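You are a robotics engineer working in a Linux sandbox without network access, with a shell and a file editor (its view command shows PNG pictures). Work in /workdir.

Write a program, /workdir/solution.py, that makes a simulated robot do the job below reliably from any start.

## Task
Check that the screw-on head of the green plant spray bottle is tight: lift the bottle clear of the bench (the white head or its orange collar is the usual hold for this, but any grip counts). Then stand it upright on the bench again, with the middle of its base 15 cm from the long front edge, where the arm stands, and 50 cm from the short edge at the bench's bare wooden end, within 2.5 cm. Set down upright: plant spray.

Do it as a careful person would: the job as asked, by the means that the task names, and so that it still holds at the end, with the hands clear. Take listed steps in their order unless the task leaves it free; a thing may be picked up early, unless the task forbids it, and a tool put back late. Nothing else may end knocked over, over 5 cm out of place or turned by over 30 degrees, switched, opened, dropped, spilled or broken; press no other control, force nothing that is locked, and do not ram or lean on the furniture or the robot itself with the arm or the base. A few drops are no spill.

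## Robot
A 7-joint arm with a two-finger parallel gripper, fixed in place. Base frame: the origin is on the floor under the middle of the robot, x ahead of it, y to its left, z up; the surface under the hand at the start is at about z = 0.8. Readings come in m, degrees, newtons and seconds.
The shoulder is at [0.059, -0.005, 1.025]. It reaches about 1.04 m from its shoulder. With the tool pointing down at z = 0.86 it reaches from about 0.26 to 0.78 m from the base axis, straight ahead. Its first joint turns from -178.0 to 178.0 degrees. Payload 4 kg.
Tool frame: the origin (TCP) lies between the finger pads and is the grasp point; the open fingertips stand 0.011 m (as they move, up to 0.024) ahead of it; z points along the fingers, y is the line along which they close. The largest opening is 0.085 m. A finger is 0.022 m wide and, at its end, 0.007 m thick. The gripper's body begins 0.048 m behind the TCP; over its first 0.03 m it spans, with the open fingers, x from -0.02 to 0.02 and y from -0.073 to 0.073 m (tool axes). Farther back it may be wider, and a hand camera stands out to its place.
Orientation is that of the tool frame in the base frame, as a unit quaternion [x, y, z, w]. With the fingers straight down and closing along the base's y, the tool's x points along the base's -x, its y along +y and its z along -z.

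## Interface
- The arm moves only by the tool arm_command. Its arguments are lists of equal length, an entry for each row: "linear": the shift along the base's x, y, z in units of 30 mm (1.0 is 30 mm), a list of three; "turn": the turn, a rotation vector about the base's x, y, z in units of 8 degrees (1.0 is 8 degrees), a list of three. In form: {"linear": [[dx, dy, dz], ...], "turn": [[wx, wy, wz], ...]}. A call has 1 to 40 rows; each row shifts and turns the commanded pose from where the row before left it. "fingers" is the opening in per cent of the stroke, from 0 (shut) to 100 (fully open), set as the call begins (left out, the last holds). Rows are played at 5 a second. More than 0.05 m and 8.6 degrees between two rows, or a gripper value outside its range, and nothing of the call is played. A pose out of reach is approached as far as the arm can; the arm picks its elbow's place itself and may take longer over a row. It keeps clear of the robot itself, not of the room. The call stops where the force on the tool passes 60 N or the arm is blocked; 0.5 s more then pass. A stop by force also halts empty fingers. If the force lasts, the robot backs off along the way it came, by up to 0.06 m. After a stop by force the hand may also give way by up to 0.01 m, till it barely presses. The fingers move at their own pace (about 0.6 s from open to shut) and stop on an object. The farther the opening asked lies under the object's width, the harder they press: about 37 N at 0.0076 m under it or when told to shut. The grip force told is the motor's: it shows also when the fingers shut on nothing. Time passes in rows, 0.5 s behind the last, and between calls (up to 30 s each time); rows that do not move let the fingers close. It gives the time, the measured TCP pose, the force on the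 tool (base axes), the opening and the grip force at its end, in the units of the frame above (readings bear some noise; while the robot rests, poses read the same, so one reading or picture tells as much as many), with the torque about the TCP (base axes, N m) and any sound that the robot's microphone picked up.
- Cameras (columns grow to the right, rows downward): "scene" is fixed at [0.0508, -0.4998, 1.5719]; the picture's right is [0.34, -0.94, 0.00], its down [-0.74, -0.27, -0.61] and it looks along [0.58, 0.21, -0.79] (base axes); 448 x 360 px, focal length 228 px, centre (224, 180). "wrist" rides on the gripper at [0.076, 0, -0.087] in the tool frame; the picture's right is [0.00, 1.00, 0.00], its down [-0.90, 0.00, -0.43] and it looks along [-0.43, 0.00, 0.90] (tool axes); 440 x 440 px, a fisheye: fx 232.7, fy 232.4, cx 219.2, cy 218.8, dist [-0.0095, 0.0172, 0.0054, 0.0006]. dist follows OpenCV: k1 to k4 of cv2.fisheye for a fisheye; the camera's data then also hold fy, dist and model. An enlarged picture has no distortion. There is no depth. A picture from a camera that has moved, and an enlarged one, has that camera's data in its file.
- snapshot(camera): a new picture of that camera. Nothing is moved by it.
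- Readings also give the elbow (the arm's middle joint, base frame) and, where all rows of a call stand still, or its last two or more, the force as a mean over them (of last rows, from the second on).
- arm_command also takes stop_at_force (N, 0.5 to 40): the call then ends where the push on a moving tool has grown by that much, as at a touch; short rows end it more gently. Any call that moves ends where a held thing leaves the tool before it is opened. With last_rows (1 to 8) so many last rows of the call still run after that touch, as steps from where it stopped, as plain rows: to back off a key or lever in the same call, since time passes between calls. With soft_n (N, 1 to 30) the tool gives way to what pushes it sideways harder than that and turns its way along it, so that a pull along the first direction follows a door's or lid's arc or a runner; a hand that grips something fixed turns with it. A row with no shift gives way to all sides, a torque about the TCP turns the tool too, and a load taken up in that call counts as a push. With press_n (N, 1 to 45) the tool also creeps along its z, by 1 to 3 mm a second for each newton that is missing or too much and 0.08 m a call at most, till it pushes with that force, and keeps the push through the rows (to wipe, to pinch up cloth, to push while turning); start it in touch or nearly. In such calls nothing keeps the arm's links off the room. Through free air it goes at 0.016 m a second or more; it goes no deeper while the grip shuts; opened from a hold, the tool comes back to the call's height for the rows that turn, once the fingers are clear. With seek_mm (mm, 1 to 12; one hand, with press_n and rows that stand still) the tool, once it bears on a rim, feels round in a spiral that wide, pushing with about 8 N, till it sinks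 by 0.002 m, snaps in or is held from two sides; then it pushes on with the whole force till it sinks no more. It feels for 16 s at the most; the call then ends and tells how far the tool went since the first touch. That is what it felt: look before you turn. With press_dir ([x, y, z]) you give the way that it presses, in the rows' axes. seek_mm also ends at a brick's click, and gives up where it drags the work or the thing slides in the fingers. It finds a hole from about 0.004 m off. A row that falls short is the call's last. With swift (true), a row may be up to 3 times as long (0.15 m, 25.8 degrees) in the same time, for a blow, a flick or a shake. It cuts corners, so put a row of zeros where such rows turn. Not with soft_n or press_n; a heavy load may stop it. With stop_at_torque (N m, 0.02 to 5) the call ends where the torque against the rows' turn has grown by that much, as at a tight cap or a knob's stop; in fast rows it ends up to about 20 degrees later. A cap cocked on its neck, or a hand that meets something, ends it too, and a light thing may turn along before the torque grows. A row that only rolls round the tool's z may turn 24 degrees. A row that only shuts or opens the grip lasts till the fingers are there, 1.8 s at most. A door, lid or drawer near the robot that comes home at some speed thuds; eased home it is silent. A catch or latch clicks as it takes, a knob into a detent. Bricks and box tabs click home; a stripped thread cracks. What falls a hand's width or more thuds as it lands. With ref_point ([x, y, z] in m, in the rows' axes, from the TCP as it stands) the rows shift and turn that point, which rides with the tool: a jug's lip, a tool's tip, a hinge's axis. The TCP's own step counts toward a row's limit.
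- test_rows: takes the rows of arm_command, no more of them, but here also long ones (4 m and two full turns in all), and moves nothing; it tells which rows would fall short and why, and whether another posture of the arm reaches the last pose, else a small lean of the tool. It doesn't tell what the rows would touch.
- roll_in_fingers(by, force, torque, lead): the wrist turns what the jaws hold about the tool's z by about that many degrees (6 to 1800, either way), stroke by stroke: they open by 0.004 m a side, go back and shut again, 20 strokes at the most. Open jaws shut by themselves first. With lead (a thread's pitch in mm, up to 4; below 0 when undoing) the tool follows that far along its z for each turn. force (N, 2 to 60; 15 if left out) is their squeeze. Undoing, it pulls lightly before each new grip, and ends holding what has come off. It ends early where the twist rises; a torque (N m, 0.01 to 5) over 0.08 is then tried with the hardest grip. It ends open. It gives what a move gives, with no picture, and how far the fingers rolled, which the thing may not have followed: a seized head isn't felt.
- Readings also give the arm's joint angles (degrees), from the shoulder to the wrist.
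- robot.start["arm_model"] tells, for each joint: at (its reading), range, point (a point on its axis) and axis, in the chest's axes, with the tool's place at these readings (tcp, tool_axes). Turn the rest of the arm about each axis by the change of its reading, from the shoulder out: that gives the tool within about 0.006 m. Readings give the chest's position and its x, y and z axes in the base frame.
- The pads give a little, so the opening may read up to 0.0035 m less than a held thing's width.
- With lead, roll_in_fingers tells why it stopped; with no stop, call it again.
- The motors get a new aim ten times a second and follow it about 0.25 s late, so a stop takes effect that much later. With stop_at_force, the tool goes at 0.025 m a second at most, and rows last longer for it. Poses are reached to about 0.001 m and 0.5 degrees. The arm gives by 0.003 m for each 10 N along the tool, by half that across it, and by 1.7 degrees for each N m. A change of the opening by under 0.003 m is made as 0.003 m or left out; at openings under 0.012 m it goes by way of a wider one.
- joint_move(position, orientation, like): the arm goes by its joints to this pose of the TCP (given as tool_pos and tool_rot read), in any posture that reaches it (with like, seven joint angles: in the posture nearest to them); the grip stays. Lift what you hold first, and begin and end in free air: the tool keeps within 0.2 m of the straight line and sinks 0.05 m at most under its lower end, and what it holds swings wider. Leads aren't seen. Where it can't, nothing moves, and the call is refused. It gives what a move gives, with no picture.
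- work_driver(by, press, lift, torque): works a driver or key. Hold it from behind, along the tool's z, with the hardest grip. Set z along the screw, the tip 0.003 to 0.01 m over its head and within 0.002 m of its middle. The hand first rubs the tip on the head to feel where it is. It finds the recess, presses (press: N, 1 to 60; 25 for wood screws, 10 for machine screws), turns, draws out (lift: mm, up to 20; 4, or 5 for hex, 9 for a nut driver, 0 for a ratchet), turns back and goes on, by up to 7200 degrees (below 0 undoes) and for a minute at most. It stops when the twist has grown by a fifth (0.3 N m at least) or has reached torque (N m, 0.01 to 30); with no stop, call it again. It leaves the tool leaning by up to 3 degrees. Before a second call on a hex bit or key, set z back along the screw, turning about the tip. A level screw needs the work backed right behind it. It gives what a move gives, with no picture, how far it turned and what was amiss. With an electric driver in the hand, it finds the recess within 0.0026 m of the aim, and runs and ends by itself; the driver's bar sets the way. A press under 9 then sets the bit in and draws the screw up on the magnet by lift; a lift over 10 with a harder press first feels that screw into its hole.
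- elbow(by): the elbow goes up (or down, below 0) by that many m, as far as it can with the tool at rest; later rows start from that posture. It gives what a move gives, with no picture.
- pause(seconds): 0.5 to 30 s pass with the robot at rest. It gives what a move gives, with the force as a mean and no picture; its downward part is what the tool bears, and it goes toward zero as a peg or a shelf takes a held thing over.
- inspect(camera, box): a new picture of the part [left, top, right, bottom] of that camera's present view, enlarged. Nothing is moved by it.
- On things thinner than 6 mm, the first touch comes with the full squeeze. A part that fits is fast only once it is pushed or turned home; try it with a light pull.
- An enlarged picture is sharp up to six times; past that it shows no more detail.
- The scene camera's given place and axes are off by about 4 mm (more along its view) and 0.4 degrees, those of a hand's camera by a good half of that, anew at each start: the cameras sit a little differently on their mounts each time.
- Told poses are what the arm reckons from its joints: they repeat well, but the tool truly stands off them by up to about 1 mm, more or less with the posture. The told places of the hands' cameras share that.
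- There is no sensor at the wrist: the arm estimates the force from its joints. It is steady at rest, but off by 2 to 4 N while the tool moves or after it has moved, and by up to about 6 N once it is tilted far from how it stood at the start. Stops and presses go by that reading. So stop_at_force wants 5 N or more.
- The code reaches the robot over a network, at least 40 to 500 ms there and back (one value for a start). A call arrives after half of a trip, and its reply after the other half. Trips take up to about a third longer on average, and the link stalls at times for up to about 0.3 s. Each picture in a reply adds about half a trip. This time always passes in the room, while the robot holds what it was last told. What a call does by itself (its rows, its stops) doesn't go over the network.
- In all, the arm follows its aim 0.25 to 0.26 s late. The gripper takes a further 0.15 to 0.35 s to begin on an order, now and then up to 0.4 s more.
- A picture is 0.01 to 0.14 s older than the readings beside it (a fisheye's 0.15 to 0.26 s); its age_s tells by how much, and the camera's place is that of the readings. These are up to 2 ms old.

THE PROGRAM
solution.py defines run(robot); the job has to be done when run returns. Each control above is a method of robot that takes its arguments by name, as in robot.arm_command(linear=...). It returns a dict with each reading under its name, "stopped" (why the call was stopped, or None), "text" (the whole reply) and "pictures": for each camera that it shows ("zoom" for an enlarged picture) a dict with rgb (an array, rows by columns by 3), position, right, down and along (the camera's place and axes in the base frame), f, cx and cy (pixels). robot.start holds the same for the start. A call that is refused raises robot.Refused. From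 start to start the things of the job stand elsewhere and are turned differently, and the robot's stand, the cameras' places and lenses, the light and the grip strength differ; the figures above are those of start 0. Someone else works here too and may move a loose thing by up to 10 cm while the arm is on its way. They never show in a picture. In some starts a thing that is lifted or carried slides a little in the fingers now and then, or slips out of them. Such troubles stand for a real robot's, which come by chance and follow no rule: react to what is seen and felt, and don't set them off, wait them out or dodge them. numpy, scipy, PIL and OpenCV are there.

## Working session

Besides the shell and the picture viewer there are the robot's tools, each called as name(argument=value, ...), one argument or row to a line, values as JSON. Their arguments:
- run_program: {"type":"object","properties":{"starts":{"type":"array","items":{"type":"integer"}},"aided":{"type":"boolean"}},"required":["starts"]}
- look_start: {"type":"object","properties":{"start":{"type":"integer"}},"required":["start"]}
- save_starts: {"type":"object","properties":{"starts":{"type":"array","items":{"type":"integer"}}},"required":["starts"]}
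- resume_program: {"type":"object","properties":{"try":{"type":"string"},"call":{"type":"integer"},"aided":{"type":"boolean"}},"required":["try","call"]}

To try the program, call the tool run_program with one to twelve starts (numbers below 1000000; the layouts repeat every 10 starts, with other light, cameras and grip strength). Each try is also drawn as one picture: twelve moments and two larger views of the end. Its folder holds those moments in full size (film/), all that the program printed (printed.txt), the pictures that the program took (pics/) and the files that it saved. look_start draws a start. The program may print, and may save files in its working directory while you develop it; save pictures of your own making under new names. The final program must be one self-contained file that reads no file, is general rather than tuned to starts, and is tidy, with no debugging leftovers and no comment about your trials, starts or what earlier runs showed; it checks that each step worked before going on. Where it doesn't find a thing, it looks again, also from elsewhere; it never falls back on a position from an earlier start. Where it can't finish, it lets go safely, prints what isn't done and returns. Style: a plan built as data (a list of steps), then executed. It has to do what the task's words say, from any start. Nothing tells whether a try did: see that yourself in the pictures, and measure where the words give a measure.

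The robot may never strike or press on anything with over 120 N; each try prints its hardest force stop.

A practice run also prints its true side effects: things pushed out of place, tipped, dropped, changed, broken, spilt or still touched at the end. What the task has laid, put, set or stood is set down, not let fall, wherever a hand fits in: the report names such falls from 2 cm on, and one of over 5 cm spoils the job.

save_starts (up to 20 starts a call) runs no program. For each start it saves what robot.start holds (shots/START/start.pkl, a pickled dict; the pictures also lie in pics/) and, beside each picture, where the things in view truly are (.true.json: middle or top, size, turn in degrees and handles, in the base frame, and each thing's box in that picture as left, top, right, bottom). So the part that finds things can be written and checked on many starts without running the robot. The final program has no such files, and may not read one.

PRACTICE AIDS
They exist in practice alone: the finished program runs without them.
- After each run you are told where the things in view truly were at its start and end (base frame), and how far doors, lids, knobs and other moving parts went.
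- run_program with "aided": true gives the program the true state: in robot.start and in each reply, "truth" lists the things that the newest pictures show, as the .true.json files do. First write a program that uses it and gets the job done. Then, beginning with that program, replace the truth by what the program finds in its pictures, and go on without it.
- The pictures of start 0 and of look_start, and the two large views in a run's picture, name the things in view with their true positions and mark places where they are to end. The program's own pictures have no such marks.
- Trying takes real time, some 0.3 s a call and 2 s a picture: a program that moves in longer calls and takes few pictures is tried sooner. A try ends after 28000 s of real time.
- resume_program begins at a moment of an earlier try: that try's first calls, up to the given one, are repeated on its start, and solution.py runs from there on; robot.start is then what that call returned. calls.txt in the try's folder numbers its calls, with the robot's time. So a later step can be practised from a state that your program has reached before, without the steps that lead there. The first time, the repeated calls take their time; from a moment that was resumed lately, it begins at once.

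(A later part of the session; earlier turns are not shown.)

View /workdir/runs/021_start999999/film.png

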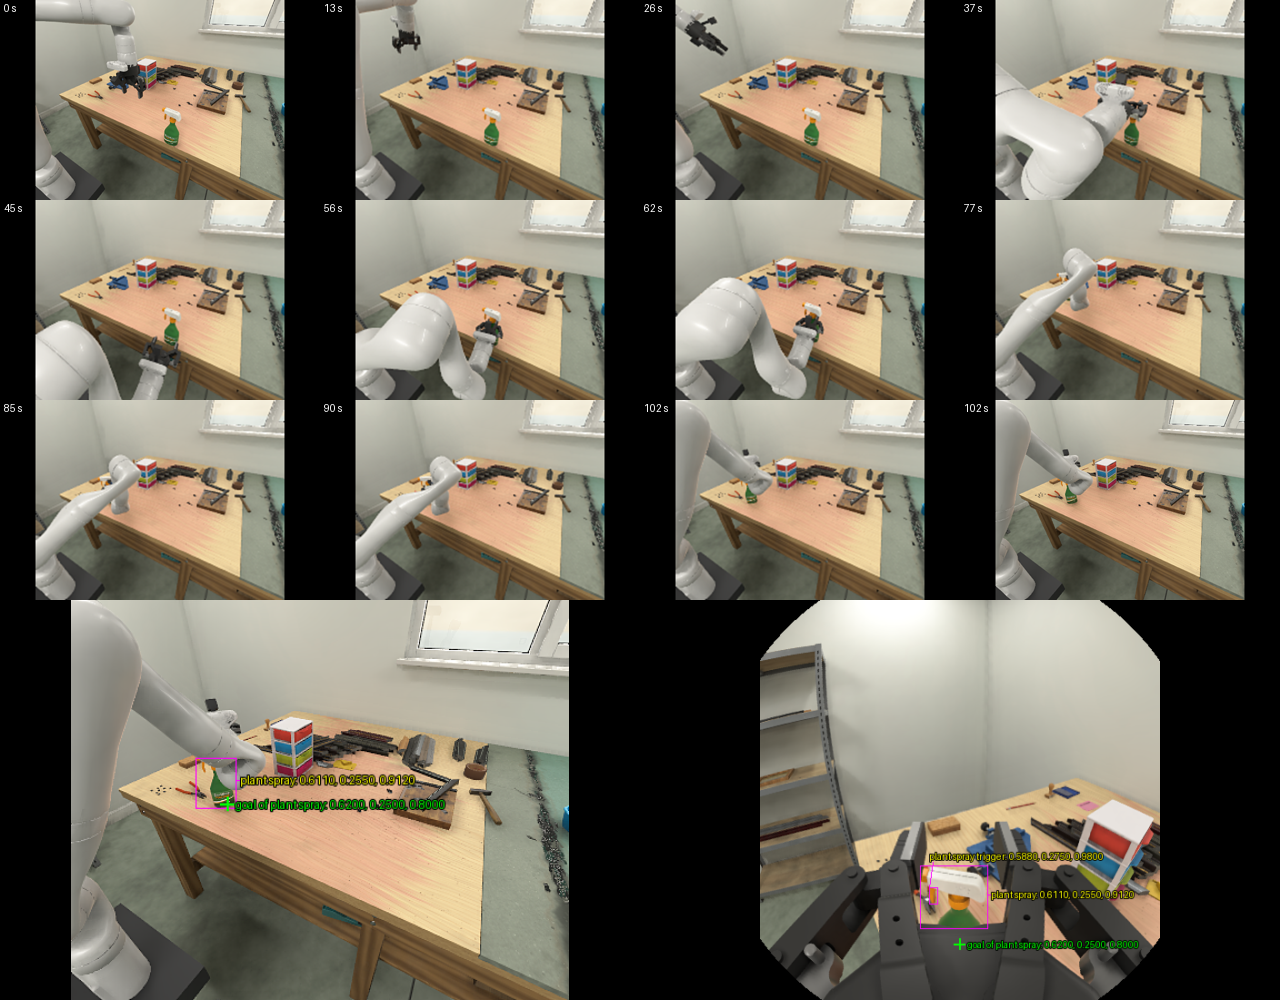

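```bash
cd /workdir && cmp solution.py runs/021_start999999/solution.py && cmp solution.py runs/019_start100/solution.py && echo identical; grep -nE "open\(|pickle|truth|debug|sleep|^import|^from" solution.py; grep -n "#" solution.py
```

```text
identical
7:from collections import namedtuple
9:import cv2
10:import numpy as np
11:from scipy.optimize import minimize
12:from scipy.spatial.transform import Rotation as Rot
14:# The job. Lengths are in m and angles in degrees, unless said otherwise.
20:# The hold.
27:# The arm.
33:# Where the hand looks from: place of the TCP, heading, and pitch up from straight down.
47:# ---------------------------------------------------------------- geometry
92:# ---------------------------------------------------------------- cameras
122:# ---------------------------------------------------------------- seeing the bench
188:# ---------------------------------------------------------------- seeing the bottle
201:# The bottle as convex parts (colour, height of its layer, corners): x to the nozzle, z up from the base.
220:# What a fit may change, of shifts along and turns about the base frame's x, y and z.
259:        # Dark grey low in the picture may be the gripper, which tells nothing of what it hides.
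327:# ---------------------------------------------------------------- moving
436:# ---------------------------------------------------------------- the steps
```

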